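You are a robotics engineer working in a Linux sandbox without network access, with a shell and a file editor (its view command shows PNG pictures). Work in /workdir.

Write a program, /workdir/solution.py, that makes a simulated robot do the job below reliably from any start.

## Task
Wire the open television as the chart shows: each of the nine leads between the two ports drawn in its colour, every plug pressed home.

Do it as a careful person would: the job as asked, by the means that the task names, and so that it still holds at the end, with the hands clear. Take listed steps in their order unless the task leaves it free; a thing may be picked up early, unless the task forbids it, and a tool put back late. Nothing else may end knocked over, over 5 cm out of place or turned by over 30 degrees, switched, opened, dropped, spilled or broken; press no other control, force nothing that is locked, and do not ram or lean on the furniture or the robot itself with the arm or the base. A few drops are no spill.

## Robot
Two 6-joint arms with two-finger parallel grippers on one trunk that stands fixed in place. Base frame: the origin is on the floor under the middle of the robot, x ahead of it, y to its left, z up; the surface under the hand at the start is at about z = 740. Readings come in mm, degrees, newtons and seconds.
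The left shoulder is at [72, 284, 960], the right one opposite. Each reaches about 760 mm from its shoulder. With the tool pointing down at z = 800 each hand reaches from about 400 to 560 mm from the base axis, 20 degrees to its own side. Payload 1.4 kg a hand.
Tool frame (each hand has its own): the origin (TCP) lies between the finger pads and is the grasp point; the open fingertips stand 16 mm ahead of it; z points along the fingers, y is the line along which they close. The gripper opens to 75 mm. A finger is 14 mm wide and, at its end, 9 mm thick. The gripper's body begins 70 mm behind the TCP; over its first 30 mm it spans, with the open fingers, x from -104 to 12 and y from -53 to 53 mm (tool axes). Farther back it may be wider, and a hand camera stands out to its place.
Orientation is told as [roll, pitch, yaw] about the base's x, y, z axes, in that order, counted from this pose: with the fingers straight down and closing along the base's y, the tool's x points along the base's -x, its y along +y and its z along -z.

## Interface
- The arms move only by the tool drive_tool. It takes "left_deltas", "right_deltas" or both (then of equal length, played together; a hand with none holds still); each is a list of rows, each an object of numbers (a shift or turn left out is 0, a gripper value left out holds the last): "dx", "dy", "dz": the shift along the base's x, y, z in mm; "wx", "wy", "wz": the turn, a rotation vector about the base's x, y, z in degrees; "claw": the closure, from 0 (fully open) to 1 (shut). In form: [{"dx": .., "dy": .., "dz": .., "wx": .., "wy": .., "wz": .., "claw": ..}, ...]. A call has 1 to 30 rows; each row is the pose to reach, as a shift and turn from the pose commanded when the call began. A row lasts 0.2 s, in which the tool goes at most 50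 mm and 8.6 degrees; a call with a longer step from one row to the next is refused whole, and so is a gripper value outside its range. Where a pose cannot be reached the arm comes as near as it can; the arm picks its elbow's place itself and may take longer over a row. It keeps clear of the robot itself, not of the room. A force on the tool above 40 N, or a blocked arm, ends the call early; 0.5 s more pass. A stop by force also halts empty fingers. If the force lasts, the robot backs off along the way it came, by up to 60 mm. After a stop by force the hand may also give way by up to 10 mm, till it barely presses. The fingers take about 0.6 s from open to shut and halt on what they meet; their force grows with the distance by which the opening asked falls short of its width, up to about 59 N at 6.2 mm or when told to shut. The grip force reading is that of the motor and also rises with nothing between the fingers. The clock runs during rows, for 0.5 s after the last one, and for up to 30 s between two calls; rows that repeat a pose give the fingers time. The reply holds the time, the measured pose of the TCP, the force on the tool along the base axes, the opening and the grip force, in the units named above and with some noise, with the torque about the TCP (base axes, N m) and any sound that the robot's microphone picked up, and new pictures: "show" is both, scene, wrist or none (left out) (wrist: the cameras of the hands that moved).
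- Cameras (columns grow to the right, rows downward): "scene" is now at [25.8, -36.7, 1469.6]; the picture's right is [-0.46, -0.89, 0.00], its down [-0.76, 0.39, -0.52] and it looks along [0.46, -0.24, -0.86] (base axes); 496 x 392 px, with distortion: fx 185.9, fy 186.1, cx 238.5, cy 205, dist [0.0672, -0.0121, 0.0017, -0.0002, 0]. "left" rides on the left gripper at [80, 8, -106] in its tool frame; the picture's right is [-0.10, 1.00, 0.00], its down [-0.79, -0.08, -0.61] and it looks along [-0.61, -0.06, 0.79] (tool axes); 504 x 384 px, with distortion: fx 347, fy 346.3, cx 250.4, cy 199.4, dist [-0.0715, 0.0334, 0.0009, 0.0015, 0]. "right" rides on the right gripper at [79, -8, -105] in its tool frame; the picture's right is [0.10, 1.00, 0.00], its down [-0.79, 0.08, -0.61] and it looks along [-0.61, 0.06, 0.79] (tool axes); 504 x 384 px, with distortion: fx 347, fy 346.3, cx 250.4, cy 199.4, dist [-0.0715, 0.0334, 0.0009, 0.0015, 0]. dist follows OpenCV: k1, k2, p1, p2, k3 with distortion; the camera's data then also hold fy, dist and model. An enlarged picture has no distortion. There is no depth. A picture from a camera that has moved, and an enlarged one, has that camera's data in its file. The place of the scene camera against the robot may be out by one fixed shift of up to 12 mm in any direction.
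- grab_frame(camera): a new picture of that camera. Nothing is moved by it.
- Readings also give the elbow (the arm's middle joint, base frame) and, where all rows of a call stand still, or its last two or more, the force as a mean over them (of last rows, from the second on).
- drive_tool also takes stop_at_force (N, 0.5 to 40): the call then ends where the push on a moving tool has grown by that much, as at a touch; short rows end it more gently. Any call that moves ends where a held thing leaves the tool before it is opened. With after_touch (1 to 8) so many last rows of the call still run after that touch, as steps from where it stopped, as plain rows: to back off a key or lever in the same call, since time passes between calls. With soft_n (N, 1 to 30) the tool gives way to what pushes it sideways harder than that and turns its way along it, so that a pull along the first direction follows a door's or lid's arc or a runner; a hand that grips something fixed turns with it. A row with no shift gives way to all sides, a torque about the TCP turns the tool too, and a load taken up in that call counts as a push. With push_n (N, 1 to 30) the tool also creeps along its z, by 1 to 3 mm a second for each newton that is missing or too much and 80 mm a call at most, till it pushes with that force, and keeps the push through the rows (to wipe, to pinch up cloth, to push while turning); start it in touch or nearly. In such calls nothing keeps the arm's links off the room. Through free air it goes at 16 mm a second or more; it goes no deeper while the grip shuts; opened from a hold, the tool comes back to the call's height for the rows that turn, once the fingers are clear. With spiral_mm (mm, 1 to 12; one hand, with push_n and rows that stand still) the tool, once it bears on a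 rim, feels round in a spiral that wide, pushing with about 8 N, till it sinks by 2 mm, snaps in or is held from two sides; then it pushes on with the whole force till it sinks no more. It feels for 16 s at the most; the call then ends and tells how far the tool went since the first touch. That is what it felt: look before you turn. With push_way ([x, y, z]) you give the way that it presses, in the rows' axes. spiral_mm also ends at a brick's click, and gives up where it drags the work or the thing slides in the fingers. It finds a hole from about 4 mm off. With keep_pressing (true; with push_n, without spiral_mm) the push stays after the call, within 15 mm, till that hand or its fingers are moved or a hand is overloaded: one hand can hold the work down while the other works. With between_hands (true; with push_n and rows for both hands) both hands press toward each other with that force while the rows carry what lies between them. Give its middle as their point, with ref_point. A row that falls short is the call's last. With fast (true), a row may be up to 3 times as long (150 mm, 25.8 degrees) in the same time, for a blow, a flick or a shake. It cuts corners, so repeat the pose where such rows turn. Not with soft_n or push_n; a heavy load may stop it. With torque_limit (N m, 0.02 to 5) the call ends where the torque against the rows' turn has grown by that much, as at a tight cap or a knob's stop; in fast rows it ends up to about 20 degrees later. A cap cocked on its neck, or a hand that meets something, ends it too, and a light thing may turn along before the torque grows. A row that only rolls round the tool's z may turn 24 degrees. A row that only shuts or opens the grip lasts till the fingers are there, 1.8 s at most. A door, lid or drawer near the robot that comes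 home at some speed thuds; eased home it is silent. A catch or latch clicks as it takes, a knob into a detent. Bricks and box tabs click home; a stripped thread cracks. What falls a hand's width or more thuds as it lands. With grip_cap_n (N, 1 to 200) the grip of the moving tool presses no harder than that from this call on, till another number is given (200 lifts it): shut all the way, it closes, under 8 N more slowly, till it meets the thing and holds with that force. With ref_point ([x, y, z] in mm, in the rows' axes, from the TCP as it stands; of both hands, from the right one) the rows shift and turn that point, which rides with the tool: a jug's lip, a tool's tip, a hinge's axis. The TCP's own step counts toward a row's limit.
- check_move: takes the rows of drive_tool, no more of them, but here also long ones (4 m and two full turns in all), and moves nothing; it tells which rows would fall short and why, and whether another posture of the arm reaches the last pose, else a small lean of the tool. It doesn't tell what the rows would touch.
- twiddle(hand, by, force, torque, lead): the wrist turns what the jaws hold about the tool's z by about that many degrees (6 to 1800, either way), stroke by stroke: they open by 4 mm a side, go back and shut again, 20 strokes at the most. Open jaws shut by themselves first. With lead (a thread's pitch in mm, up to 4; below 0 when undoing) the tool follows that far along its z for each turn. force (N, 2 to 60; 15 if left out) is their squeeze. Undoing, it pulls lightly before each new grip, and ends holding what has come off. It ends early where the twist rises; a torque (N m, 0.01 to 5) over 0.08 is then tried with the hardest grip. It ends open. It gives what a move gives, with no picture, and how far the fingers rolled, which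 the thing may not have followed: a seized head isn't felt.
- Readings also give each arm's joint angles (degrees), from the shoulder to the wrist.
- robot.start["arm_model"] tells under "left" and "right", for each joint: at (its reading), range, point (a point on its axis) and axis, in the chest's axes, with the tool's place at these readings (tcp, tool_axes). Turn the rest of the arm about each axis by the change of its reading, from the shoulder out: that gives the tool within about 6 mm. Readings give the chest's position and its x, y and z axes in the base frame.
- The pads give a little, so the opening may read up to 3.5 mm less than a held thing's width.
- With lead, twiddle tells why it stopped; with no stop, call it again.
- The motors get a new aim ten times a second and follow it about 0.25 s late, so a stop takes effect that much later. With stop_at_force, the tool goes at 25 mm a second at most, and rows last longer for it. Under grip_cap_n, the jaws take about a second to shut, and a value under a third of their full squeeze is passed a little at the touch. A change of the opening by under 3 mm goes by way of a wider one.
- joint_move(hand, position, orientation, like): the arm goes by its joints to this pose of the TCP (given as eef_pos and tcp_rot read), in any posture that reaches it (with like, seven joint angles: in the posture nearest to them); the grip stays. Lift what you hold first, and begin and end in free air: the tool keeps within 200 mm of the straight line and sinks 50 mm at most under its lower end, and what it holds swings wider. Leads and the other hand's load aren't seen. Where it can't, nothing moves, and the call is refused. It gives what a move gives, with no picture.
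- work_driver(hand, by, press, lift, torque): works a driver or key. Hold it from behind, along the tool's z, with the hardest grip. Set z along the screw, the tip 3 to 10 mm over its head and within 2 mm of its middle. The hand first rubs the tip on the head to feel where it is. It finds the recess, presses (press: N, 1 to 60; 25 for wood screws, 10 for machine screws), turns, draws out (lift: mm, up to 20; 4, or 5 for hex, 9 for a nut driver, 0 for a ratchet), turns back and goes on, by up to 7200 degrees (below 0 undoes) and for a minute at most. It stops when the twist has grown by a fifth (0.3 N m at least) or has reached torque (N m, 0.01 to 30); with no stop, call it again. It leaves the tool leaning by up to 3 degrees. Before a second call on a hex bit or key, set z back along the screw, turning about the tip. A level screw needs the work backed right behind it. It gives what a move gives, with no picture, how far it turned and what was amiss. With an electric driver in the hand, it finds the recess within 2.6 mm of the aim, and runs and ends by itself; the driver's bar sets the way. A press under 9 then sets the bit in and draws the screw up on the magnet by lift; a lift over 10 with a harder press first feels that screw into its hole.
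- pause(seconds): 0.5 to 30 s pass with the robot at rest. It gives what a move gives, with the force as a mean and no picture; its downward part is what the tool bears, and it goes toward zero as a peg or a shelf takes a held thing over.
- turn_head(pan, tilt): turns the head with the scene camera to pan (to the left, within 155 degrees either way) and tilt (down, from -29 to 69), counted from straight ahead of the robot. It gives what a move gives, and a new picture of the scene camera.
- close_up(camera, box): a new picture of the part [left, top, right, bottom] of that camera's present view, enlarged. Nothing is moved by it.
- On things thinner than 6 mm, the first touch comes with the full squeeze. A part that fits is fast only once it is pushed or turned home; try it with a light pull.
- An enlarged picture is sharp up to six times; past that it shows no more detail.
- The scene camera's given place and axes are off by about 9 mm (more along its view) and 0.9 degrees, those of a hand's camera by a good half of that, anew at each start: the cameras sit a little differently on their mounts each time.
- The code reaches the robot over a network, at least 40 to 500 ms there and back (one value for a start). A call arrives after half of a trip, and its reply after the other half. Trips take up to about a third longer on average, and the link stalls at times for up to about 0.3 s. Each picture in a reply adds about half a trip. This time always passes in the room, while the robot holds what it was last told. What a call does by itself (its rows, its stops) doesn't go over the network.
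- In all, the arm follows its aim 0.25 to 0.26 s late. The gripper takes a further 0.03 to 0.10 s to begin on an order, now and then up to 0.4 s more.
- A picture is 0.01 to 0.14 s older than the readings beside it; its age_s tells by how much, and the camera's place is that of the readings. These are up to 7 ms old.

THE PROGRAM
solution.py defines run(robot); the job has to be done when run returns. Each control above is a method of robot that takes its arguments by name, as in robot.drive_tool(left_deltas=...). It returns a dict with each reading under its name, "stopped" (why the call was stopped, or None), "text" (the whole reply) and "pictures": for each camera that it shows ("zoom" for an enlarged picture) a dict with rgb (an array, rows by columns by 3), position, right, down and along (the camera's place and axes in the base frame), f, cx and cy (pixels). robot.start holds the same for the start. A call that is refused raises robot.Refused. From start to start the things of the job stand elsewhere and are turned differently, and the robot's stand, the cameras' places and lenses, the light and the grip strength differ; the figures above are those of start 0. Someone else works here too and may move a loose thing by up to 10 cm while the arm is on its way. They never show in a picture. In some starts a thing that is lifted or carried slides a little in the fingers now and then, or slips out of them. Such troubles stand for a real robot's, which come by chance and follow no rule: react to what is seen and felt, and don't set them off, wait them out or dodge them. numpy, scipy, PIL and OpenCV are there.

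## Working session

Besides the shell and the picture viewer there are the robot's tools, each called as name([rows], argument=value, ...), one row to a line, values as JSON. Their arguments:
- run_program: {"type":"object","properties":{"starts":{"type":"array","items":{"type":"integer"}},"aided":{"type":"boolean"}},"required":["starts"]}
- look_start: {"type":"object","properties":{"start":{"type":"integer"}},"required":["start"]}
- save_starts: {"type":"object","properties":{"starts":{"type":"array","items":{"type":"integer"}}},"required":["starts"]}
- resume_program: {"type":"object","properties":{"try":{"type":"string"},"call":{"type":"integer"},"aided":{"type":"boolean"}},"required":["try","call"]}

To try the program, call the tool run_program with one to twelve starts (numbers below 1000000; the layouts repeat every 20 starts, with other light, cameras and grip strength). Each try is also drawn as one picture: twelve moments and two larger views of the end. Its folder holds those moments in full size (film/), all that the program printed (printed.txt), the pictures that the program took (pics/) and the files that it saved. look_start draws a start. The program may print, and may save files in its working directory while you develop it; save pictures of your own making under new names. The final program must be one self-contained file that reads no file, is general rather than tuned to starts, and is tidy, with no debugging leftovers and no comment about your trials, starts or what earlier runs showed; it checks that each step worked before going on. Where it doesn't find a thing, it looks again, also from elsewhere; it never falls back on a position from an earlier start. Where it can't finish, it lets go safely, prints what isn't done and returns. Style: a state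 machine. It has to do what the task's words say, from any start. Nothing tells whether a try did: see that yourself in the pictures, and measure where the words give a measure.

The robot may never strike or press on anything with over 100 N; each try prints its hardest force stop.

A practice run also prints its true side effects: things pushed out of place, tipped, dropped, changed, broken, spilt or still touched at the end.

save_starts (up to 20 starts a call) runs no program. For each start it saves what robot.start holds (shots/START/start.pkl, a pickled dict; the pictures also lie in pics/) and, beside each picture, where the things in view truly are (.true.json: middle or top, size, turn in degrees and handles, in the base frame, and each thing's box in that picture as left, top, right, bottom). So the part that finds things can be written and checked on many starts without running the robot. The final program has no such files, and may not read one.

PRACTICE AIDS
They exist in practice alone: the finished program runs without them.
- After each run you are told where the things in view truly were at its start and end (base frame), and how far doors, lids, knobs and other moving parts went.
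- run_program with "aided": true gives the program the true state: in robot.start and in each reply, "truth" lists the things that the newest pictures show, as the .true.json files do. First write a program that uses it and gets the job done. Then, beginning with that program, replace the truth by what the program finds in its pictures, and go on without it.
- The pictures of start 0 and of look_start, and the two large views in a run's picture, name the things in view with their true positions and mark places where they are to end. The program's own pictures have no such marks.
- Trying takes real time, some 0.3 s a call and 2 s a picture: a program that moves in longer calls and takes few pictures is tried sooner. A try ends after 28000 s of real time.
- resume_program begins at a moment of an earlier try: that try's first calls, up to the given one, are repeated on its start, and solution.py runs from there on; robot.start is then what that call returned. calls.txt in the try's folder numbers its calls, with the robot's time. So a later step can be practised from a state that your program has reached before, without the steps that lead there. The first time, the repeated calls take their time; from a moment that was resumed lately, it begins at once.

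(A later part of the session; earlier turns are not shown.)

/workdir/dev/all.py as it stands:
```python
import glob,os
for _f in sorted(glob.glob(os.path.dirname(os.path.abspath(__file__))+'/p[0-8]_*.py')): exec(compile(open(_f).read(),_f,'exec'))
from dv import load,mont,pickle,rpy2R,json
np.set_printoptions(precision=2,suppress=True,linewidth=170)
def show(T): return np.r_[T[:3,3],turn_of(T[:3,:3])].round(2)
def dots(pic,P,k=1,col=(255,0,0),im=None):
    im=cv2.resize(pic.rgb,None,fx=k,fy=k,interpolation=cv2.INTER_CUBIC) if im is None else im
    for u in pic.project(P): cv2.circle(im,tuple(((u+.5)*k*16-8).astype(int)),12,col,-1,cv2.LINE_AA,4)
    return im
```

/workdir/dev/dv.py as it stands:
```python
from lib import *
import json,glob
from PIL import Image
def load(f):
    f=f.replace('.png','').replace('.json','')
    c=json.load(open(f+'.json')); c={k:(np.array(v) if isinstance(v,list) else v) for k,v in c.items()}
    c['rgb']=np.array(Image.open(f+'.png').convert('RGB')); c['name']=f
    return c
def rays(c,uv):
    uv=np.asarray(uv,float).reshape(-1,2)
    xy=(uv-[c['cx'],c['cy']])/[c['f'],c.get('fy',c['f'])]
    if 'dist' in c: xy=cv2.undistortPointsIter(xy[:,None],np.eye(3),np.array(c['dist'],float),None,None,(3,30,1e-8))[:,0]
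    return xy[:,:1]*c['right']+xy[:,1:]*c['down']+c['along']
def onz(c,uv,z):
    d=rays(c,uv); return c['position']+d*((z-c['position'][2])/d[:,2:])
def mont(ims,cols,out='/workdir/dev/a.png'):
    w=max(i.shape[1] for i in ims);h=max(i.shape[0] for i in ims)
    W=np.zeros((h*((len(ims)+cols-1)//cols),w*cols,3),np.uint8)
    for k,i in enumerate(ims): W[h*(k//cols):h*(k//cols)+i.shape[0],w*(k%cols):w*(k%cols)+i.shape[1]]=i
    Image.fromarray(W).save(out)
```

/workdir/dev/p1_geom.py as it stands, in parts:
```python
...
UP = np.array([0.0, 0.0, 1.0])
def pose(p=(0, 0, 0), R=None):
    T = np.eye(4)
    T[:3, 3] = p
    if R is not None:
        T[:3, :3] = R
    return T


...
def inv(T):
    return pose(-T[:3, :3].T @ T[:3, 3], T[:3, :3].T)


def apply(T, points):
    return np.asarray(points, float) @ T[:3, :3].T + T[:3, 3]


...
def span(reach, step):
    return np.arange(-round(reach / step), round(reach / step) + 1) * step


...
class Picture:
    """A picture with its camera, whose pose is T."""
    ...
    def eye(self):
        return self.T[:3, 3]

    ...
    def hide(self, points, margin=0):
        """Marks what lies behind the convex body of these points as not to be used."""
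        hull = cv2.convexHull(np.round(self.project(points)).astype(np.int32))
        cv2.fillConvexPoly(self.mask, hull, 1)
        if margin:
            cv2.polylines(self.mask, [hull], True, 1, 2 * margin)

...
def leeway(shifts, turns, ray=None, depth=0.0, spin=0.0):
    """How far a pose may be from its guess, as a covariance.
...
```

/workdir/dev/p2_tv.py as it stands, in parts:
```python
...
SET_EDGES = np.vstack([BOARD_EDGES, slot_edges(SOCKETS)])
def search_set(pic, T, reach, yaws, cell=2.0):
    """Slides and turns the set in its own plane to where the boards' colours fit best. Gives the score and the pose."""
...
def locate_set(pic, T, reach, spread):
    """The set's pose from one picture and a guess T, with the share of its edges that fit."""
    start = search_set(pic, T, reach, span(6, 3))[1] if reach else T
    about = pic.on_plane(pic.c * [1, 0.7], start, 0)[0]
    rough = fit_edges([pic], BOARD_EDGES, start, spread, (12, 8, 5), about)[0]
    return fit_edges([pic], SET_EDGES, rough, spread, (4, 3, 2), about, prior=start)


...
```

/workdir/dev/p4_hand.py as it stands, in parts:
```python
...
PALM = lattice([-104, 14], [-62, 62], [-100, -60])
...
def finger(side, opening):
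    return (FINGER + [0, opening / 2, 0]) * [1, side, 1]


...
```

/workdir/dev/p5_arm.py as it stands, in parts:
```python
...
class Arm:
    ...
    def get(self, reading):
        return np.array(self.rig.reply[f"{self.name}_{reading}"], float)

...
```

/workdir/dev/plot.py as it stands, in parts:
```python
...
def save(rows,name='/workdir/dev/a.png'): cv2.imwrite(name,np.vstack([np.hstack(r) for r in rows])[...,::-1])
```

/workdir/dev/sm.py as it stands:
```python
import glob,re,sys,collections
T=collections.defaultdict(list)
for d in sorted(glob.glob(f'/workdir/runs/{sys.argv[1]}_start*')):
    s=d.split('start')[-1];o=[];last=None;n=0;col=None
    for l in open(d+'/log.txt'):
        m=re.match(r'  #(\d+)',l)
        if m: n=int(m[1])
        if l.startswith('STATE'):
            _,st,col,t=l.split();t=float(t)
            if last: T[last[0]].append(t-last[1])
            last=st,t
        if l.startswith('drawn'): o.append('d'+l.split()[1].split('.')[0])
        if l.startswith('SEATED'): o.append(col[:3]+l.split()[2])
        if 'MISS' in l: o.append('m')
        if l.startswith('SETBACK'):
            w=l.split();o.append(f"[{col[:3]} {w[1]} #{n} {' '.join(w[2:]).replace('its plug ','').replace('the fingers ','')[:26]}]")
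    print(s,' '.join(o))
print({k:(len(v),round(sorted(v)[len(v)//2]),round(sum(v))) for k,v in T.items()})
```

```bash
cd /workdir/dev; awk '/STATE stand orange/{f=1} f{print; n++} n>26{exit}' ../runs/053_start0/log.txt | cut -c1-260; echo; awk '/STATE stand green/{f=1} f{print; n++} n>26{exit}' ../runs/053_start9/log.txt | cut -c1-260; grep -h base ../runs/053_start*/log.txt | cut -c1-200; ls ../runs/053_start0 | head -20; ls ../runs/053_start0/pics | wc -l; cat kv.py hv.py mv.py
```

```text
STATE stand orange 747.7
  #344 r t=751 n=13 [  75.7 -155.8  245.8   16.6    9.9  -88.4] F [ 1.6 -0.9  1.6] w 9.6 
sight right 20 [ 1.5  7.  -4.7 -0.6 -0.4 -0.4] 0.91
  held 346 a -83.33 grip [20.2  0.3 11.3] moved [ 1.4  0.5 -0.5] sh 0.69 tilt 66.94 true None
  #347 r t=755 n=13 [  76.4 -153.3  214.2    5.9    7.2  -90.2] F [ 0.  -0.3  0.4] w 9.6 
  #348 r t=760 n=20 [  76.1 -238.    77.8   17.3   18.8  -88.8] F [0.7 0.3 1.1] w 9.6 
  truth standing []
STATE take orange 759.8
angle 18
  #349 l t=766 n=27 [ 94.6  50.9 139.6 -22.8 -23.6 -87.6] F [ 4.7 -1.7  0.7] w 49.3 
sight left 20 [-2.4 39.8  0.1  0.9 -2.7 -6.5] 0.2
sight left 70 [-10.   24.4  15.4  -3.3  -3.4  -0.4] 0.23
sight left 130 [-10.   24.4  15.4  -3.3  -3.4  -0.4] 0.23
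  #351 l t=769 n=7 [ 66.5 -30.8  58.3 -23.3 -24.2 -87.9] F [ 0.  -0.9  2.5] w 49.3 
sight left 20 [-10.3   4.7   2.6   0.    3.    3.7] 0.46
sight left 70 [-8.3 40.4  6.5 -0.  -0.4  1.1] 0.25
sight left 130 [-8.3 40.4  6.5 -0.  -0.4  1.1] 0.25
SETBACK take the left hand doesn't see the set
STATE recover orange 769.0
  #354 l t=771 n=1 [ 66.5 -30.6  58.3 -23.1 -24.2 -88. ] F [ 0.3 -0.1  0.1] w 66.4 
  #355 l t=774 n=9 [ 65.1 -17.3 192.9 -22.6 -23.6 -88. ] F [-3.2  2.6 -1.8] w 66.4 
STATE resume orange 773.6
  #356 l t=779 n=25 [-138.6  618.4  194.6    3.5    1.3   -4.9] F [ 0.1 -1.7 -1.1] w 66.4 
  #357 r t=782 n=12 [  75.1 -241.1  285.1   34.8    7.1  -83.7] F [ 0.   0.9 -1.9] w 9.6 
STATE stand orange 782.3
  #358 r t=784 n=4 [  75.4 -153.4  247.5   11.6    5.8  -89.5] F [-1.5 -0.8 -1.6] w 9.6 
sight right 20 [ 0.5 -1.8  0.6 -0.1  0.2 -0.1] 0.94

STATE stand green 580.7
  #213 r t=584 n=13 [  74.4 -156.3  245.7   16.6    9.3  -88.9] F [-0.5  0.  -1.2] w 6.5 
sight right 20 [ 0.3 -4.5 -1.5  0.7 -0.7  0.3] 0.98
  held 215 a -95.86 grip [19.9 -0.3 16.5] moved [ 2.7  0.2 -0.2] sh 0.77 tilt 80.12 true 75
  #216 r t=588 n=12 [  74.2 -156.5  212.6   16.1   16.6  -90.6] F [ 0.   0.7 -0.4] w 6.5 
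  #217 r t=591 n=11 [  74.7 -155.2  213.2   16.1   16.7  -90.4] F [-1.6  0.  -1.5] w 6.5 
  #218 r t=595 n=19 [  74.9 -242.1   76.2   27.6   28.2  -88. ] F [-0.3  2.3  1.7] w 6.5 
  truth standing [([275.0, -74.0, 782.0], -169.0, 2), ([289.0, -236.0, 858.0], -177.0, 55)]
STATE take green 595.1
angle -15
  #219 l t=601 n=26 [ 94.9  54.6 146.2 -10.9 -11.7 -89. ] F [-0.6  1.4 -0.7] w 49.8 
sight left 20 [16.9 -3.2 -0.9 -5.1  1.5 -0.3] 0.37
sight left 70 [ 48.2   0.7 -16.5   1.2  -0.2  -1.8] 0.25
sight left 130 [ 48.2   0.7 -16.5   1.2  -0.2  -1.8] 0.25
  #221 l t=604 n=8 [ 64.5 -44.6  71.2 -11.3 -11.8 -89.4] F [ 1.2 -1.2  0.5] w 49.8 
sight left 20 [ 8.1 16.9 -2.9 -1.9  2.4 -4.3] 0.16
sight left 70 [ 8.1 16.9 -2.8 -1.9  2.4 -4.3] 0.16
sight left 130 [ 8.1 16.9 -2.8 -1.9  2.4 -4.3] 0.16
SETBACK take the left hand doesn't see the set
STATE recover green 604.2
  #224 l t=606 n=1 [ 64.3 -44.3  70.1 -11.2 -11.7 -89.4] F [ 0.  -0.1  0.7] w 66.9 
  #225 l t=609 n=9 [ 64.1 -37.5 214.3 -11.3 -11.6 -89.4] F [ 0.4  0.5 -0.7] w 66.9 
STATE resume green 608.7
  #226 l t=614 n=25 [-100.5  596.2  249.7    1.1    1.1   -1.1] F [ 0.  -2.5 -1.9] w 66.9 
  #227 r t=618 n=12 [  74.3 -242.6  287.    50.8    7.7  -76.9] F [ 0.4  0.9 -1.2] w 6.5 
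STATE stand green 617.5
  #228 r t=619 n=5 [  72.7 -156.7  247.8   21.4   14.7  -89.5] F [-2.2  0.2 -1.6] w 6.5 
base [231.1 -11.5 803.6   0.6   1.    1.5] mounts 0.83 0.91 ['blue', 'purple', 'orange']
base [308.1 -38.  795.7   0.4   0.3   0.3] mounts 0.98 0.94 ['red', 'yellow', 'green']
base [280.2  28.8 781.7  -1.4   0.2  -0.5] mounts 1.0 1.0 ['red', 'yellow', 'green']
base [220.7  21.7 774.2  -0.4  -1.   -7.7] mounts 0.9 1.0 ['brown', 'white', 'red']
base [247.8  21.5 789.2  -0.3   0.1   3.2] mounts 0.85 1.0 ['brown', 'white', 'red']
base [256.  -42.8 782.1  -1.2  -0.3   5. ] mounts 0.98 0.94 ['blue', 'purple', 'orange']
base [314.5 -24.9 786.1  -0.1  -0.5   5. ] mounts 0.96 0.94 ['red', 'yellow', 'green']
base [264.4  31.6 781.5  -0.8  -0.2  -1.3] mounts 0.94 1.0 ['pink', 'yellow', 'green']
base [244.7 -50.3 765.3  -1.1  -1.7   0.9] mounts 0.95 0.99 ['blue', 'purple', 'orange']
base [293.    9.  779.3  -0.7  -0.2   7.5] mounts 0.98 0.97 ['blue', 'purple', 'orange']
base [242.  -54.3 776.3  -0.4  -0.8   9.2] mounts 0.98 0.98 ['brown', 'white', 'red']
base [221.1 -16.7 766.   -0.7  -1.8   1.1] mounts 0.96 1.0 ['white', 'orange', 'green']
calls.txt
film
film.png
k0061lying.pkl
k0064lying.pkl
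k0066lying.pkl
k0074held.pkl
k0083close.pkl
k0086close.pkl
k0088close.pkl
k0091close.pkl
k0096held.pkl
k0103held.pkl
k0108held.pkl
k0113close.pkl
k0121held.pkl
k0130close.pkl
k0133close.pkl
k0136close.pkl
k0138close.pkl
340
# kv.py RUN s:n ... -> a.png with fit outline
import sys,glob
from all import *
def loadk(run,s,n,tag=''):
    f=sorted(glob.glob(f'/workdir/runs/{run}_start{s}/k{int(n):04d}{tag}*.pkl'))[0];k=pickle.load(open(f,'rb'))
    rgb=cv2.imdecode(k['jpg'],1)
    pic=Picture(dict(rgb=rgb,position=k['T'][:3,3],right=k['T'][:3,0],down=k['T'][:3,1],along=k['T'][:3,2],f=k['f'][0],fy=k['f'][1],cx=k['c'][0],cy=k['c'][1]))
    pic.mask=cv2.imdecode(k['mask'],0)
    lead=Lead(k['col'],[0,1]);lead.width=k['w']
    return k,pic,lead
def sheet(ims,cols=4,w=378,h=288,out='a.png'):
    S=np.zeros(((len(ims)+cols-1)//cols*h,cols*w,3),np.uint8)
    for i,(im,t) in enumerate(ims):
        im=cv2.resize(im,(w,h),interpolation=cv2.INTER_AREA);cv2.putText(im,t,(4,16),0,.5,(255,255,0),1,cv2.LINE_AA);S[i//cols*h:i//cols*h+h,i%cols*w:i%cols*w+w]=im
    cv2.imwrite(out,S[...,::-1])
def draw(pic,T,lead,col=(255,0,0),im=None):
    im=pic.rgb.copy() if im is None else im
    uv=pic.project(apply(T,plug_edges(pic,T,lead)[:,:3]))
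    for u,ok in zip(uv,pic.shows(uv)): cv2.circle(im,tuple((u*16).astype(int)),26,col if ok else (0,255,255),-1,cv2.LINE_AA,4)
    return im
if __name__=='__main__':
    ims=[]
    for a in sys.argv[2:]:
        s,n,*tag=a.split(':');k,pic,lead=loadk(sys.argv[1],s,n,*tag)
        T=k['guess'] if k['tag']=='slot' else k['P']
        ims.append((draw(pic,T,lead),f"{a} {k['tag']} {k['share']:.2f}"))
    sheet(ims)
# hv.py RUN s:k ... head-camera zooms of the set (k-th, negative from the end) -> a.png
import sys,glob,json,numpy as np
from PIL import Image,ImageDraw
def heads(run,s):
    o=[]
    for f in sorted(glob.glob(f'/workdir/runs/{run}_start{s}/pics/*zoom.json'),key=lambda f:int(f.split('/')[-1].split('_')[0])):
        j=json.load(open(f))
        if j['position'][2]>1400: o.append((f[:-4]+'png',j))
    return o
if __name__=='__main__':
    out=[]
    for a in sys.argv[2:]:
        s,k=a.split(':');H=heads(sys.argv[1],s)
        H=[h for h in H if h[1]['cx']>150]
        out.append((H[int(k)][0],a))
    n=len(out);c=3 if n>2 else n;w=1512//c;h=w*392//504
    W=Image.new('RGB',(1512,(n+c-1)//c*h))
    for k,(f,a) in enumerate(out):
        im=Image.open(f).convert('RGB').resize((w,h),Image.LANCZOS);ImageDraw.Draw(im).text((4,4),a+' '+f.split('/')[-1],fill='yellow');W.paste(im,(k%c*w,k//c*h))
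    W.save('a.png')
from pd import *
import sys
def near(run,s,n,tag):
    d=f'/workdir/runs/{run}_start{s}';fs=sorted(f for f in glob.glob(d+f'/k*{tag}.pkl') if int(f.split('/k')[-1][:4])>=n)
    r=pickle.load(open(fs[0],'rb'));r['dir']=d;return r
def crop(r,im,k=1):
    pic=pic_of(r);c=pic.project(mouth(r['socket'])+[0,0,5]).astype(int)
    im=cv2.copyMakeBorder(im,200,200,200,200,cv2.BORDER_CONSTANT);return im[c[1]+200-150:c[1]+200+110,c[0]+200-130:c[0]+200+130]
def slotwire(pic,im,socket,T=np.eye(4)):
    x,y,w=SOCKETS[socket];P=apply(T,np.array([[x-2.8,y-w/2+1.2,0],[x+2.8,y-w/2+1.2,0],[x+2.8,y+w/2-1.2,0],[x-2.8,y+w/2-1.2,0]]))
    cv2.polylines(im,[np.round(pic.project(P)*16).astype(np.int32)],True,(0,255,255),1,cv2.LINE_AA,4);return im
it=[]
for a in sys.argv[2:]:
    s,n=map(int,a.split(':'))
    r=near(sys.argv[1],s,n,'slot');pic=pic_of(r);it.append((crop(r,slotwire(pic,wire(pic,r['guess'],r['w']),r['socket'],r['P'])),f"{s} {r['n']} slot"))
    r=near(sys.argv[1],s,n,'miss');pic=pic_of(r);it.append((crop(r,slotwire(pic,wire(pic,r['P'],r['w']),r['socket'])),f"{s} {r['n']} miss"))
ims=[]
for im,t in it: im=im.copy();cv2.putText(im,t,(3,14),0,0.5,(255,255,0));ims.append(im)
while len(ims)%6: ims.append(0*ims[0])
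Image.fromarray(np.vstack([np.hstack(ims[i:i+6]) for i in range(0,len(ims),6)])).save('a.png')
```

```bash
cd /workdir/dev; ls ../runs/053_start9/pics | grep -i left | head -20; cat ../runs/053_start9/calls.txt | sed -n 215,225p | cut -c1-150; ls ../runs/053_start0/pics | grep -i left | tr '\n' ' '; cat mont.py
```

```text
000_left.json
000_left.png
128_left.json
128_left.png
130_left.json
130_left.png
143_left.json
143_left.png
145_left.json
145_left.png
159_left.json
159_left.png
161_left.json
161_left.png
174_left.json
174_left.png
176_left.json
176_left.png
190_left.json
190_left.png
215 584.4 s close_up
216 587.8 s drive_tool
217 590.7 s drive_tool
218 595.1 s drive_tool
219 601.2 s drive_tool
220 601.3 s grab_frame
221 604.2 s drive_tool
222 604.4 s grab_frame
223 605.2 s close_up
224 606.3 s drive_tool
225 608.7 s drive_tool
000_left.json 000_left.png 097_left.json 097_left.png 099_left.json 099_left.png 121_left.json 121_left.png 123_left.json 123_left.png 129_left.json 129_left.png 149_left.json 149_left.png 151_left.json 151_left.png 178_left.json 178_left.png 180_left.json 180_left.png 227_left.json 227_left.png 229_left.json 229_left.png 234_left.json 234_left.png 274_left.json 274_left.png 276_left.json 276_left.png 298_left.json 298_left.png 300_left.json 300_left.png 349_left.json 349_left.png 351_left.json 351_left.png 389_left.json 389_left.png 391_left.json 391_left.png 403_left.json 403_left.png 406_left.json 406_left.png 418_left.json 418_left.png 420_left.json 420_left.png 433_left.json 433_left.png 435_left.json 435_left.png 448_left.json 448_left.png 450_left.json 450_left.png 462_left.json 462_left.png 464_left.json 464_left.png 478_left.json 478_left.png 480_left.json 480_left.png import sys
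from PIL import Image, ImageDraw
out=sys.argv[1]; cols=int(sys.argv[2]); fs=sys.argv[3:]
ims=[Image.open(f).convert('RGB') for f in fs]
w=max(i.width for i in ims); h=max(i.height for i in ims)
W=Image.new('RGB',(w*cols,h*((len(ims)+cols-1)//cols)))
for i,im in enumerate(ims):
    ImageDraw.Draw(im).text((3,3),fs[i].split('/')[-1],fill='red')
    W.paste(im,(w*(i%cols),h*(i//cols)))
W.save(out)
```

```bash
cd /workdir/dev; R=../runs; python mont.py a.png 3 $R/053_start9/pics/128_left.png $R/053_start9/pics/130_left.png $R/053_start9/pics/143_left.png $R/053_start0/pics/389_left.png $R/053_start0/pics/391_left.png $R/053_start0/pics/097_left.png; grep -E "sight left|STATE take|angle" $R/053_start0/log.txt | head -30; grep -E "sight left|STATE take|angle" $R/053_start9/log.txt | head -10;  grep -E "sight right" $R/053_start9/log.txt | head -5
```

```text
STATE take blue 215.8
angle 18
sight left 20 [  6.9 -15.9 -15.6   2.7   1.8   1.9] 0.89
sight left 0 [ 5.2  0.6  2.  -0.1  0.6  0.4] 0.77
sight left 20 [ 6.3  0.7 -4.2 -0.3  2.5  0.2] 0.87
sight left 0 [ 0.3  0.8  0.4 -0.2  0.1 -0.1] 0.86
sight left 20 [-0.7  0.8  1.  -0.2 -0.1  0.1] 0.84
STATE take blue 310.2
angle 18
sight left 20 [-5.4  6.1  1.3 -2.1 -0.8  1. ] 0.91
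sight left 0 [ 3.8  0.8  0.5 -0.1  0.2  0.2] 0.78
sight left 20 [ 6.7  0.5 -4.5 -0.1  2.6  0.3] 0.86
sight left 0 [ 0.3  0.3  0.4 -0.2  0.   0.1] 0.87
sight left 20 [-0.9  0.3  0.9  0.3  0.3 -0.1] 0.77
sight left 0 [ 0.3 -0.  -0.1  0.1  0.   0. ] 0.71
sight left 20 [-0.6  0.8  1.  -0.3 -0.   0. ] 0.69
STATE take purple 540.3
angle 18
sight left 20 [-5.3  6.3 -0.5 -2.3 -0.6  1.2] 0.91
sight left 0 [ 4.3  0.5  0.5 -0.2  0.2  0.2] 0.78
sight left 20 [ 5.3  2.2 -2.2 -0.   2.7  0.1] 0.82
sight left 0 [ 1.1 -0.6  0.6 -0.2  0.   0.1] 0.83
sight left 20 [ 1.3  1.3  3.9 -1.1 -0.6  0.3] 0.72
sight left 0 [-1.   0.7  0.2  0.  -0.3 -0.1] 0.71
STATE take orange 759.8
angle 18
sight left 20 [-2.4 39.8  0.1  0.9 -2.7 -6.5] 0.2
sight left 70 [-10.   24.4  15.4  -3.3  -3.4  -0.4] 0.23
sight left 130 [-10.   24.4  15.4  -3.3  -3.4  -0.4] 0.23
sight left 20 [-10.3   4.7   2.6   0.    3.    3.7] 0.46
STATE take orange 336.1
angle 9
sight left 20 [17.9 -3.1 -2.9 -5.   1.5  0.1] 0.35
sight left 70 [ 26.9  -6.  -14.1  -6.2   4.7   2.3] 0.34
sight left 130 [ 26.9  -6.  -14.1  -6.2   4.7   2.3] 0.34
sight left 20 [17.4 16.7 -1.1 -3.2 -0.8 -4.1] 0.2
sight left 70 [36.2 16.4 -8.4 -2.9  3.9 -2.9] 0.24
sight left 130 [36.2 16.4 -8.4 -2.9  3.9 -2.9] 0.24
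STATE take orange 368.5
angle 9
sight right 20 [-8.7  1.6 18.3  1.8 -4.3 -1.2] 0.88
sight right 20 [ 1.   0.7  1.  -0.1 -0.1 -0.1] 0.94
sight right 20 [-0.2 -0.4 -0.1 -0.  -0.  -0. ] 0.95
sight right 20 [-0.2  0.5 -0.2  0.1 -0.1 -0. ] 0.93
sight right 20 [ 0.2 -0.3  0.3  0.   0.   0. ] 0.94
```

View /workdir/dev/a.png

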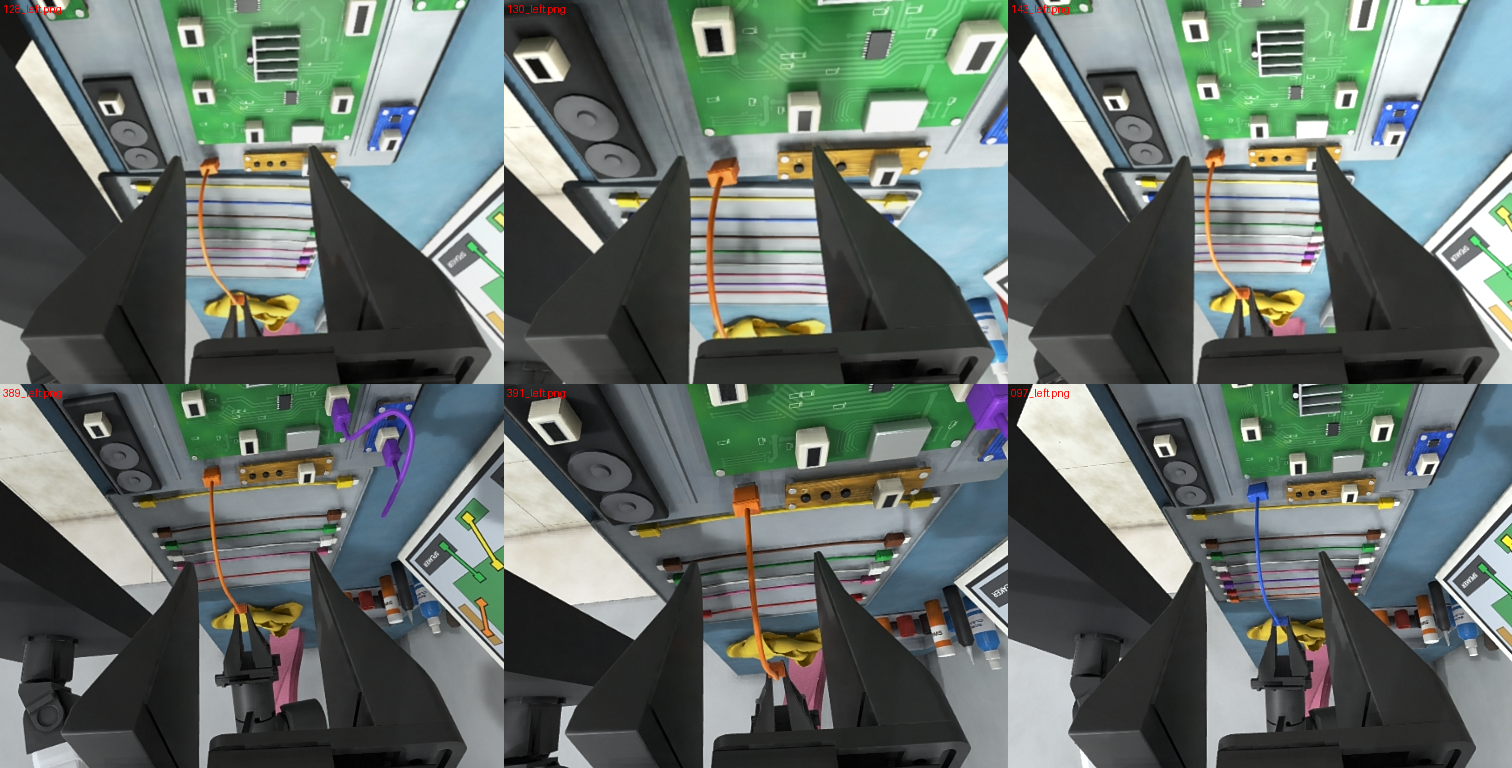

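```bash
cd /workdir/dev; R=../runs; seg(){ awk -v a=$2 -v b=$3 '/^  #/{n=substr($1,2)+0} n>=a&&n<=b' $R/053_start$1/log.txt | grep -v "^  #" | sed 's/true None//; s/\[ */[/g' | tr -s ' ' | cut -c1-150; echo; }; seg 12 186 230; seg 14 236 276; seg 5 272 306
```

```text
picked [1.1 1.1 18. ] -89.82
STATE stand yellow 402.3
sight right 20 [12. -6.1 -0.1 1.6 0.6 -0.2] 0.95
 held 190 a -95.15 grip [20.4 0.3 16. ] moved [2.4 0.4 -1.4] sh 0.81 tilt 80.12 true 74
 truth standing [([350.0, -25.0, 782.0], -176.0, 1), ([358.0, -185.0, 867.0], -177.0, 52)]
STATE take yellow 413.6
angle 12
sight left 20 [-1.5 -1. -0.7 0.3 0.9 -0.3] 0.85
sight left 0 [3.3 -1.1 0.1 -0.3 0.3 0.3] 0.77
 close 199 [67.9 -62. -17.7] tilt 8.58 hd -94.31 moved [6.8 1.9 -1.7 0.6 3.4 -0.9] sh 0.75 true 1
 wrong 6.44
 close 201 [67.8 -61.9 -17.7] tilt 8.73 hd -94.96 moved [0.1 -0. -0. 0.1 -0.1 0.5] sh 0.65 true 1
 close 203 [68.5 -62.1 -17.7] tilt 13.25 hd -90.91 moved [-0.3 0.6 0. -0.4 -4.6 -2.2] sh 0.72 true 1
 close 206 [68.3 -58.2 -17.7] tilt 1.68 hd 94.62 moved [3.9 0. -0.9 -0.7 14.9 0.3] sh 0.77 true 1
STATE carry yellow 444.8
 held 211 a 25.88 grip [0. 0.1 12.9] moved [-0.2 0. 0.8] sh 0.66 tilt 1.24 true 1
bearing [-70. 20. 0.] 4.0
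bearing [-85. 30. 0.] 3.24
bearing [-85. 20. 0.] 3.85
bearing [-70. 20. 0.] 3.8
bearing [-70. 20. 0.] 4.0
STATE insert yellow 452.8
SETBACK insert its plug sits badly in the hand
STATE recover yellow 452.8
STATE regrip yellow 452.8
place [44. 80. -18.]
sight left 20 [-1.1 -3. 2.1 0.9 -0.2 -0.3] 0.74
 held 217 a 23.56 grip [0.5 0.3 13.1] moved [-0.4 0.3 0.4] sh 0.56 tilt 2.46 true 1
 press 2 -19.25 1
 close 222 [34.4 83.3 -17.7] tilt 35.41 hd -161.76 moved [7.8 4.9 -0.3 6.4 34.5 -14.9] sh 0.55 true 32
 close 224 [32.3 85.8 -17.7] tilt 48.57 hd -170.06 moved [1.1 3. 0.7 -5.1 13.3 3.8] sh 0.38 true 64
 close 227 [29.1 89.1 -17.7] tilt 47.66 hd -176.49 moved [1.8 3.8 1.9 -4.8 -1. 1.3] sh 0.29 true 72
SETBACK regrip the fingers missed its plug
STATE recover yellow 482.4

 press 3 -1.48 2
 press 14.0 -9.09 3
SEATED white 10
STATE hand_over white 525.0
 held 241 a -99.72 grip [17.7 0.3 15.6] moved [0.1 -0.1 0.8] sh 0.73 tilt 79.25 true 70
meeting [-60. -45. 0. -15. 100. 95. 7.]
sight right 20 [-0.3 -3.1 5.8 1. -0.4 0.5] 0.88
 close 247 [165.8 91. 97. ] tilt 45.57 hd -60.86 moved [-3. -3.6 -6.6 -0.1 0.1 0.2] sh 0.59 true 37
 close 249 [165.3 90.8 97.5] tilt 45.01 hd -62.8 moved [-0.5 -0.5 -0.4 1.5 0.2 -1.1] sh 0.51 true 37
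 close 251 [165.6 90.6 97.6] tilt 44.81 hd -62.93 moved [-0.2 0.3 0.2 0.1 0.2 0.1] sh 0.49 true 37
 close 253 [163.5 91. 97. ] tilt 44.79 hd -61.13 moved [1. -1.9 -0.5 -1.2 0.3 0.9] sh 0.33 true 37
 held 255 a 23.0 grip [0.4 0.9 10.9] moved [0.6 0.9 -0.2] sh 0.42 tilt 42.96 true 37
 held 255 a 47.72 grip [3.6 0.1 13. ] moved [9.7 -1. 1.5] sh 0.47 tilt 19.17 true 37
STATE carry_on white 549.9
STATE insert white 563.3
SETBACK insert its plug sits badly in the hand
STATE recover white 563.3
STATE regrip white 563.3
place [100. 98. -11.5]
sight left 20 [1.9 4. 5.6 -0.9 0.3 1.8] 0.61
 held 264 a 45.03 grip [4.3 -0.8 13.3] moved [-0.7 -0.9 0.7] sh 0.29 tilt 3.02 true 19
 held 264 a 42.87 grip [-0.8 0.4 10.2] moved [-2.5 0.4 -5.2] sh 0.53 tilt 4.94 true 19
 press 2 -9.83 3
 close 269 [115.3 101.1 -11.2] tilt 15.44 hd 2.31 moved [-15.2 5.1 -0.3 -1. -15.3 0.6] sh 0.46 true 73
 close 271 [112.1 101.5 -11.2] tilt 16.96 hd 16.65 moved [3.1 0.3 -0.8 -4.2 -1. -5. ] sh 0.45 true 90
 close 273 [114.5 100.6 -11.2] tilt 30.28 hd 19.22 moved [-2.2 -1.2 0.6 -3.6 -12.9 -3.4] sh 0.5 true 90
SETBACK regrip the fingers missed its plug
STATE recover white 594.0

STATE hand_over purple 673.2
 held 275 a -93.09 grip [18.2 0.2 17.3] moved [2. -0.1 -0.1] sh 0.88 tilt 60.28 
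meeting [-90. -25. 0. 0. 100. 95. 7.]
sight right 20 [-1.2 -10.3 -5.6 -2.4 -1.2 -1.8] 0.86
 close 282 [160. -113.2 98.8] tilt 26.2 hd -85.9 moved [-2.6 0.6 -3.5 -0.3 -0. 0.4] sh 0.67 
 close 284 [159.2 -113.5 99. ] tilt 26.45 hd -85.44 moved [-0.4 -0.7 -0.1 -0.2 -0.2 0.2] sh 0.78 
 close 286 [159.2 -114. 99.3] tilt 26.8 hd -85.37 moved [-0.6 0. 0. -0.1 -0.3 0.1] sh 0.83 
 close 289 [159.6 -114.3 99.5] tilt 27.19 hd -85.93 moved [-0.4 0.4 -0.1 0.2 -0.4 -0. ] sh 0.81 
 held 291 a 20.04 grip [-0.9 0.2 11.8] moved [-1. 0.2 0.2] sh 0.55 tilt 30.77 
 held 291 a 15.72 grip [-0.1 0.3 12.1] moved [-0.8 -0. 0.6] sh 0.62 tilt 35.05 
STATE carry_on purple 707.0
STATE insert purple 721.6
SETBACK insert its plug sits badly in the hand
STATE recover purple 721.6
STATE regrip purple 721.6
place [191. -62. -18.]
sight left 20 [0.5 2.7 1.2 -0. -0.5 -0.1] 0.73
 held 300 a 17.08 grip [-0.3 0.3 12. ] moved [0.2 0.2 -0.2] sh 0.85 tilt 1.12 
 press 2 -19.85 2
 close 306 [201. -62. -17.7] tilt 11.11 hd -146.29 moved [-10.2 -0. -0.3 6.5 8.9 1.8] sh 0.0 
SETBACK regrip its plug isn't where it should be
STATE recover purple 741.4
```

```bash
cd /workdir/dev; python sm.py 052; python sm.py 051 | tail -13
```

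```text
60 d0 d12 d31 d34 d37 d37 pin14 m m m m m m m [pin insert #295 didn't go in] [pin give #301 is out of reach] [pin give #310 isn't where it should be] [pin give #321 isn't where it should be] [pin give #334 is out of reach] [pin give #348 is out of reach] bro3 bro7 [whi pick #464 a pose was out of reach] [whi pick #473 a pose was out of reach] whi10 [whi hand_over #548 isn't where it should be] whi9 blu13 m blu16 m red2 red6 pur12 pur15 m m m yel1
63 d0 d30 d40 pin14 pin17 bro3 m [bro insert #230 didn't go in] [bro give #247 missed its tongue] m m m bro7 whi10 whi9 blu13 blu16 red2 red6 pur12 [pur hand_over #697 pop] [pur resume #703 a move was stopped (stoppe] [pur pick #717 isn't where it was seen] [pur out #722 blue 13 0.0] [blu take #769 isn't where it should be] [blu take #786 isn't where it should be] [blu take #803 isn't where it should be] [blu take #820 isn't where it should be] [blu take #837 isn't where it should be] [blu take #854 isn't where it should be]
64 d0 d32 d44 pin14 m pin17 bro3 m bro7 m whi10 m m m m [whi insert #411 a pose was out of reach] [whi recover #414 a pose was out of reach] [whi recover #417 a pose was out of reach] [whi recover #420 a pose was out of reach] [whi recover #423 a pose was out of reach] [whi recover #426 a pose was out of reach] [whi recover #429 a pose was out of reach] [whi recover #432 a pose was out of reach] [whi recover #435 a pose was out of reach]
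65 d0 d13 d22 d30 d38 [pin take #97 the left hand doesn't see ] m pin14 pin17 bro3 bro7 m whi10 whi9 [blu take #441 isn't where it should be] blu13 m blu16 m red2 red6 m pur12 pur15
67 d0 d25 d35 d45 pin14 m m m pin17 bro3 bro7 [whi take #334 isn't where it should be] m m m whi10 [whi insert #445 a pose was out of reach] [whi give #456 a move was stopped (stoppe] m whi9 blu13 blu16 red2 red6 pur12 m pur15 yel1 yel5
68 
69 d0 d27 d42 m pin14 pin17 [bro take #182 a pose was out of reach] [bro take #195 a pose was out of reach] [bro take #210 a pose was out of reach] m bro3 bro7 m m m whi10 whi9 m blu13 blu16 red2 red6 m pur12 pur15 yel1 m m yel5
71 d0 d29 d43 pin14 m m m pin17 bro3 [bro insert #281 a pose was out of reach] [bro give #291 a move was stopped (stoppe] bro7 whi10 whi9 blu13 blu16 red2 m m red6 m pur12 pur15 yel1 m m m
73 d0 d24 d34 d34 d34 d37 pin14 [pin hand_over #177 missed its plug] m pin17 bro3 m bro7 [whi pick #345 isn't where it was seen] [whi pick #357 isn't where it was seen] [whi pick #372 isn't where it was seen] blu13 blu16 red2 m red6 m pur12 pur15 yel1 yel5 ora8 m ora11 [ora out #902 yellow 5 0.65] [yel give #935 missed its tongue]
77 d0 d24 d35 d35 d35 d35 pin14 m m m pin17 bro3 [bro insert #331 a pose was out of reach] [bro give #349 missed its tongue] [bro give #368 missed its tongue] m bro7 whi10 [whi hand_over #505 isn't where it should be] m m m m m m m [whi insert #612 didn't go in] [whi hand_over #641 isn't where it should be] whi9 blu13 m blu16 red2 m m m m m m m [red insert #972 didn't go in] [red give #991 missed its tongue] [red give #998 a pose was out of reach]
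78 d0 d30 d45 pin14 [pin hand_over #116 isn't where it should be] m m m pin17 bro3 bro7 whi10 [whi insert #403 a pose was out of reach] [whi hand_over #432 isn't where it should be] [whi hand_over #452 missed its plug] [whi hand_over #471 missed its plug] [whi hand_over #485 isn't where it should be] m whi9 blu13 blu16 red2 m red6 pur12 pur15 yel1
79 d0 d24 d34 d43 m pin14 m m pin17 bro3 m bro7 whi10 whi9 blu13 blu16 [red take #540 missed its plug] [red take #560 isn't where it should be] m m m m m m m [red insert #702 didn't go in] [red take #722 isn't where it should be] [red take #743 isn't where it should be] [red take #762 isn't where it should be] pur12 pur15 m yel1
{'survey': (12, 11, 127), 'draw_tray': (46, 50, 1877), 'choose': (81, 6, 589), 'find': (79, 3, 209), 'pick': (79, 38, 2850), 'stand': (90, 12, 1133), 'take': (87, 36, 2976), 'carry': (70, 8, 578), 'insert': (138, 33, 5651), 'hand_over': (82, 27, 2204), 'carry_on': (72, 13, 925), 'recover': (63, 4, 211), 'give': (21, 31, 592), 'give_up': (3, 14, 32), 'resume': (34, 8, 184), 'unplug': (2, 31, 61)}
62 d0 d39 m pin14 pin17 blu13 blu16
74 d0 d13 d22 d28 d33 d34 blu13 blu16 gre0 gre4
{'survey': (2, 10, 20), 'draw_tray': (8, 47, 294), 'choose': (6, 6, 63), 'find': (4, 2, 9), 'pick': (4, 38, 152), 'stand': (4, 14, 52), 'take': (4, 35, 142), 'carry': (4, 9, 33), 'insert': (8, 30, 243), 'hand_over': (4, 32, 121), 'carry_on': (4, 12, 50)}
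```

```bash
cd /workdir/dev; cat all.py; cat > s1.py <<'E'
from all import *
import glob,json,sys,time
from PIL import Image
def loadp(f):
    j=json.load(open(f[:-3]+'json'));j['rgb']=np.array(Image.open(f).convert('RGB'));return Picture(j),j
pic,j=loadp('../runs/053_start0/pics/389_left.png');print({k:v for k,v in j.items() if k!='rgb'})
E
python s1.py; grep -E "^set|^base" ../runs/053_start0/log.txt | cut -c1-100;  grep -E "^set|^base" ../runs/053_start9/log.txt | cut -c1-100 | head -5; ls ../runs/053_start9/ | grep -v pkl
```

```text
import glob,os
for _f in sorted(glob.glob(os.path.dirname(os.path.abspath(__file__))+'/p[0-8]_*.py')): exec(compile(open(_f).read(),_f,'exec'))
from dv import load,mont,pickle,rpy2R,json
np.set_printoptions(precision=2,suppress=True,linewidth=170)
def show(T): return np.r_[T[:3,3],turn_of(T[:3,:3])].round(2)
def dots(pic,P,k=1,col=(255,0,0),im=None):
    im=cv2.resize(pic.rgb,None,fx=k,fy=k,interpolation=cv2.INTER_CUBIC) if im is None else im
    for u in pic.project(P): cv2.circle(im,tuple(((u+.5)*k*16-8).astype(int)),12,col,-1,cv2.LINE_AA,4)
    return im
{'position': [343.4, 144.5, 985.9], 'right': [0.9955, 0.0053, 0.0945], 'down': [-0.0871, -0.3388, 0.9368], 'along': [0.0371, -0.9408, -0.3368], 'f': 347.0, 'cx': 250.4, 'cy': 199.4, 'fy': 346.3, 'dist': [-0.0715, 0.0334, 0.0009, 0.0015, 0], 'model': 'radial', 'age_s': 0.039}
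set 0 [231.1 -11.5 803.6   0.6   1.    1.5] 0.64
base [231.1 -11.5 803.6   0.6   1.    1.5] mounts 0.83 0.91 ['blue', 'purple', 'orange']
set 0 [231.  -11.5 803.8   0.6   1.    1.4] 0.64
set 0 [231.1 -11.5 803.7   0.6   1.    1.5] 0.64
set 0 [231.  -11.5 803.8   0.6   1.    1.4] 0.64
set 0 [230.9 -11.5 804.1   0.6   1.    1.4] 0.64
set 0 [231.  -11.4 803.8   0.6   1.    1.4] 0.64
set 0 [231.1 -11.4 803.5   0.6   1.    1.5] 0.64
set 0 [231.2 -11.5 803.9   0.6   1.    1.5] 0.65
set 0 [231.1 -11.4 804.1   0.5   1.1   1.5] 0.65
set 0 [231.1 -11.4 804.1   0.5   1.    1.5] 0.65
set 0 [231.  -11.5 804.2   0.5   1.    1.5] 0.65
set 0 [231.  -11.4 804.2   0.5   1.    1.4] 0.65
set 0 [221.1 -16.7 766.   -0.7  -1.8   1.1] 0.63
base [221.1 -16.7 766.   -0.7  -1.8   1.1] mounts 0.96 1.0 ['white', 'orange', 'green']
set 0 [220.9 -16.8 766.3  -0.7  -1.8   1.1] 0.62
set 0 [221.  -16.8 766.3  -0.7  -1.8   1.1] 0.62
set 0 [221.  -16.7 766.2  -0.7  -1.8   1.1] 0.62
calls.txt
film
film.png
log.txt
pics
printed.txt
solution.py
```

```bash
cd /workdir/dev; cat > s1.py <<'E'
from all import *
import glob,json,sys,time,re
from PIL import Image
def loadp(f):
    j=json.load(open(f[:-3]+'json'));j['rgb']=np.array(Image.open(f).convert('RGB'));return Picture(j)
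def mounts(d):
    m={}
    for f in sorted(glob.glob(d+'/k*.pkl')):
        k=pickle.load(open(f,'rb'));h='left' if k['mount'][1,3]>0 else 'right'
        m.setdefault(h,k['mount']);m['base']=k['base']
        if len(m)==3: break
    return m
def told(d,h):
    p=loadp(f'{d}/pics/000_{h}.png');return p
def cases(run,s):
    d=f'/workdir/runs/{run}_start{s}';m=mounts(d)
    for h in('left','right'):
        for f in sorted(glob.glob(f'{d}/pics/*_{h}.png'))[1:]:
            pic=loadp(f);pic.T=m['base']@pic.T
            yield h,f,pic,m
if __name__=='__main__':
    pic=loadp('../runs/053_start0/pics/389_left.png');m=mounts('../runs/053_start0');pic.T=m['base']@pic.T
    ims=[]
    for f,d in (('389',0),('128',9),('130',9)):
        pic=loadp(f'../runs/053_start{d}/pics/{f}_left.png');m=mounts(f'../runs/053_start{d}');pic.T=m['base']@pic.T
        sc,T=search_set(pic,np.eye(4),70,span(6,3));print(sc,show(T),m.get('left'))
        im=dots(pic,SET_EDGES[:,:3]);im=dots(pic,apply(T,SET_EDGES[:,:3]),col=(0,255,255),im=im);ims.append(im)
    Image.fromarray(np.hstack(ims)).save('a.png')
E
python s1.py
```

```text
50.017494 [ 28. -24.   0.   0.   0.   0.] [[  -0.1    -0.79   -0.61   85.55]
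 [   1.     -0.08   -0.06    7.79]
 [   0.     -0.61    0.79 -108.24]
 [   0.      0.      0.      1.  ]]
52.455917 [-15.14 -56.52  -0.     0.     0.     3.  ] None
47.823303 [-22.42 -41.55  -0.     0.     0.    -3.  ] None
```

View /workdir/dev/a.png

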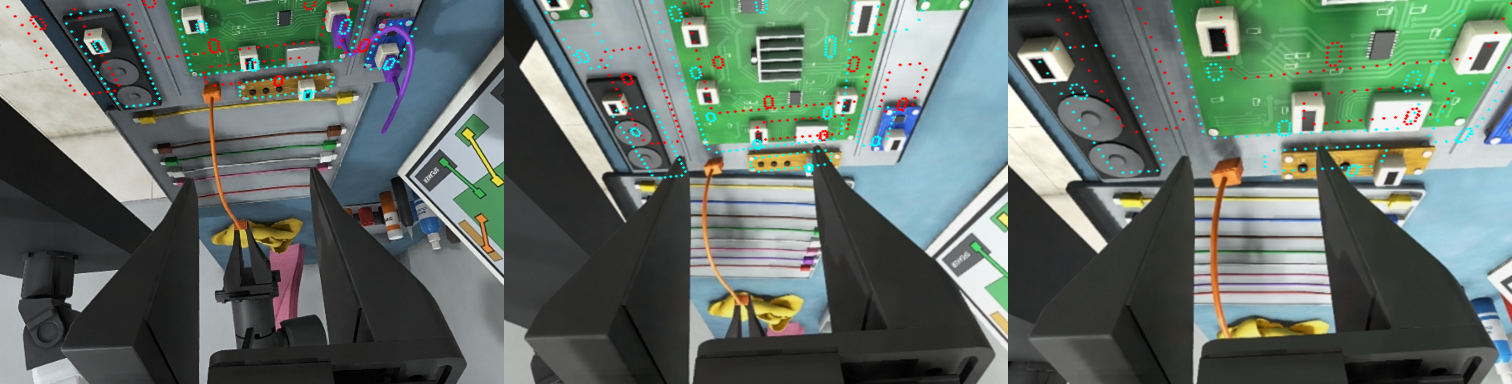

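```bash
cd /workdir/dev; cat > s2.py <<'E'
from s1 import *
rng=np.random.default_rng(0)
def robust(pic,hs):
    best=(0,None)
    for k,(h,reach) in enumerate(hs):
        T,share=locate_set(pic,pose(h*UP),reach,leeway((20,20,15),(4,4,5)))
        if 0.3<share<0.7 or 1: T,share=locate_set(pic,T,0,leeway((20,20,15),(4,4,5)))
        if share>best[0]: best=share,T,k
        if share>0.7: break
    return best
for s in sys.argv[1:]:
    o=[];t=time.time()
    for i,(h,f,pic,m) in enumerate(cases('053',s)):
        if i%3: continue
        tool=pic.T@inv(m.get(h,m.get('left',m.get('right'))))
        for side in(-1,1): pic.hide(apply(tool,finger(side,45)),4)
        pic.hide(apply(tool,PALM))
        b=robust(pic,[(0,20),(0,90),(-22,90),(22,90),(-44,90),(44,90)])
        o.append(f"{h[0]}{f.split('/')[-1].split('_')[0]}:{b[0]:.2f}/{b[2]}")
    print(s,round(time.time()-t),' '.join(o),flush=True)
E
(python s2.py 0 9 13 4 & python s2.py 7 14 5 12; wait) 2>&1
```

```text
0 7 l097:0.89/0 l123:0.83/0 l151:0.78/1 l227:0.77/0 l274:0.91/0 l300:0.81/0 l389:0.79/1 l406:0.73/0 l433:0.85/1 l450:0.74/0 l478:0.12/4 r014:0.38/2 r053:0.94/0 r090:0.86/0 r256:0.88/0 r371:0.86/0 r413:0.93/0 r457:0.89/0
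7 8 l084:0.93/0 l119:0.74/0 l155:0.87/0 l211:0.90/0 l240:0.90/0 l317:0.74/3 l356:0.64/1 l428:0.68/3 l467:0.53/3 r033:0.95/0 r078:0.98/0 r205:0.96/0 r287:0.92/0 r401:0.98/0
14 2 l086:0.92/0 l115:0.73/0 l174:0.76/0 l234:0.87/0 l259:0.74/0 l320:0.83/0 r036:0.94/0 r079:0.96/0 r228:0.82/0
Traceback (most recent call last):
  File "/workdir/dev/s2.py", line 19, in <module>
    o.append(f"{h[0]}{f.split('/')[-1].split('_')[0]}:{b[0]:.2f}/{b[2]}")
                                                                  ~^^^
IndexError: tuple index out of range
9 13 l128:0.85/3 l145:0.68/3 l174:0.85/3 l192:0.68/3 l249:0.88/3 l266:0.74/3 l293:0.86/3 l310:0.72/3 r012:0.89/0 r040:0.27/1 r090:0.93/0 r137:0.93/0 r184:0.95/0 r242:0.98/0 r288:0.92/0 r341:0.91/0
13 4 l090:0.88/0 l116:0.69/3 l158:0.74/0 l212:0.79/0 l242:0.75/0 l306:0.88/0 l327:0.76/0 r037:0.93/0 r082:0.99/0 r206:0.88/0
4 8 l093:0.87/0 l118:0.79/3 l165:0.75/0 l223:0.86/0 l252:0.72/0 l316:0.23/4 l332:0.80/0 l379:0.82/0 l402:0.74/0 l446:0.78/0 l521:0.77/0 r016:0.30/5 r065:0.93/1 r199:0.87/1 r358:0.86/1 r483:0.84/0
```

```bash
cd /workdir/dev; python kv.py 053 9:52 9:64 14:247 14:253 14:255 12:199 12:203 12:206 12:349 17:421 3:107 7:140; grep -E "found|lying" ../runs/053_start9/log.txt | head -4 | cut -c1-220
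```

```text
found pink 2.13 [array([   1.2,  240. , -324. ,  -39.5,    0. ]), array([   1.2,   -5. , -322.5,  -39.5,  180. ])]
found brown 1.88 [array([   1.1,  244.5, -222. ,  -39.5,    0. ]), array([   1.2,   -2. , -219. ,  -39.5,  180. ])]
found white 1.45 [array([   1. ,  -89.4, -482.1,  -39.5,   95. ]), array([   0. ,  -67.6, -731.5,  -39.5,  -85. ])]
found blue 2.18 [array([   1.2,   -0.5, -184.5,  -39.5,  180. ]), array([   1.3,  244.5, -187.5,  -39.5,    0. ])]Traceback (most recent call last):
  File "/workdir/dev/kv.py", line 24, in <module>
    s,n,*tag=a.split(':');k,pic,lead=loadk(sys.argv[1],s,n,*tag)
                                     ~~~~~^^^^^^^^^^^^^^^^^^^^^^
  File "/workdir/dev/kv.py", line 5, in loadk
    f=sorted(glob.glob(f'/workdir/runs/{run}_start{s}/k{int(n):04d}{tag}*.pkl'))[0];k=pickle.load(open(f,'rb'))
      ~~~~~~~~~~~~~~~~~~~~~~~~~~~~~~~~~~~~~~~~~~~~~~~~~~~~~~~~~~~~~~~~~~~~~~~~~~^^^
IndexError: list index out of range
```

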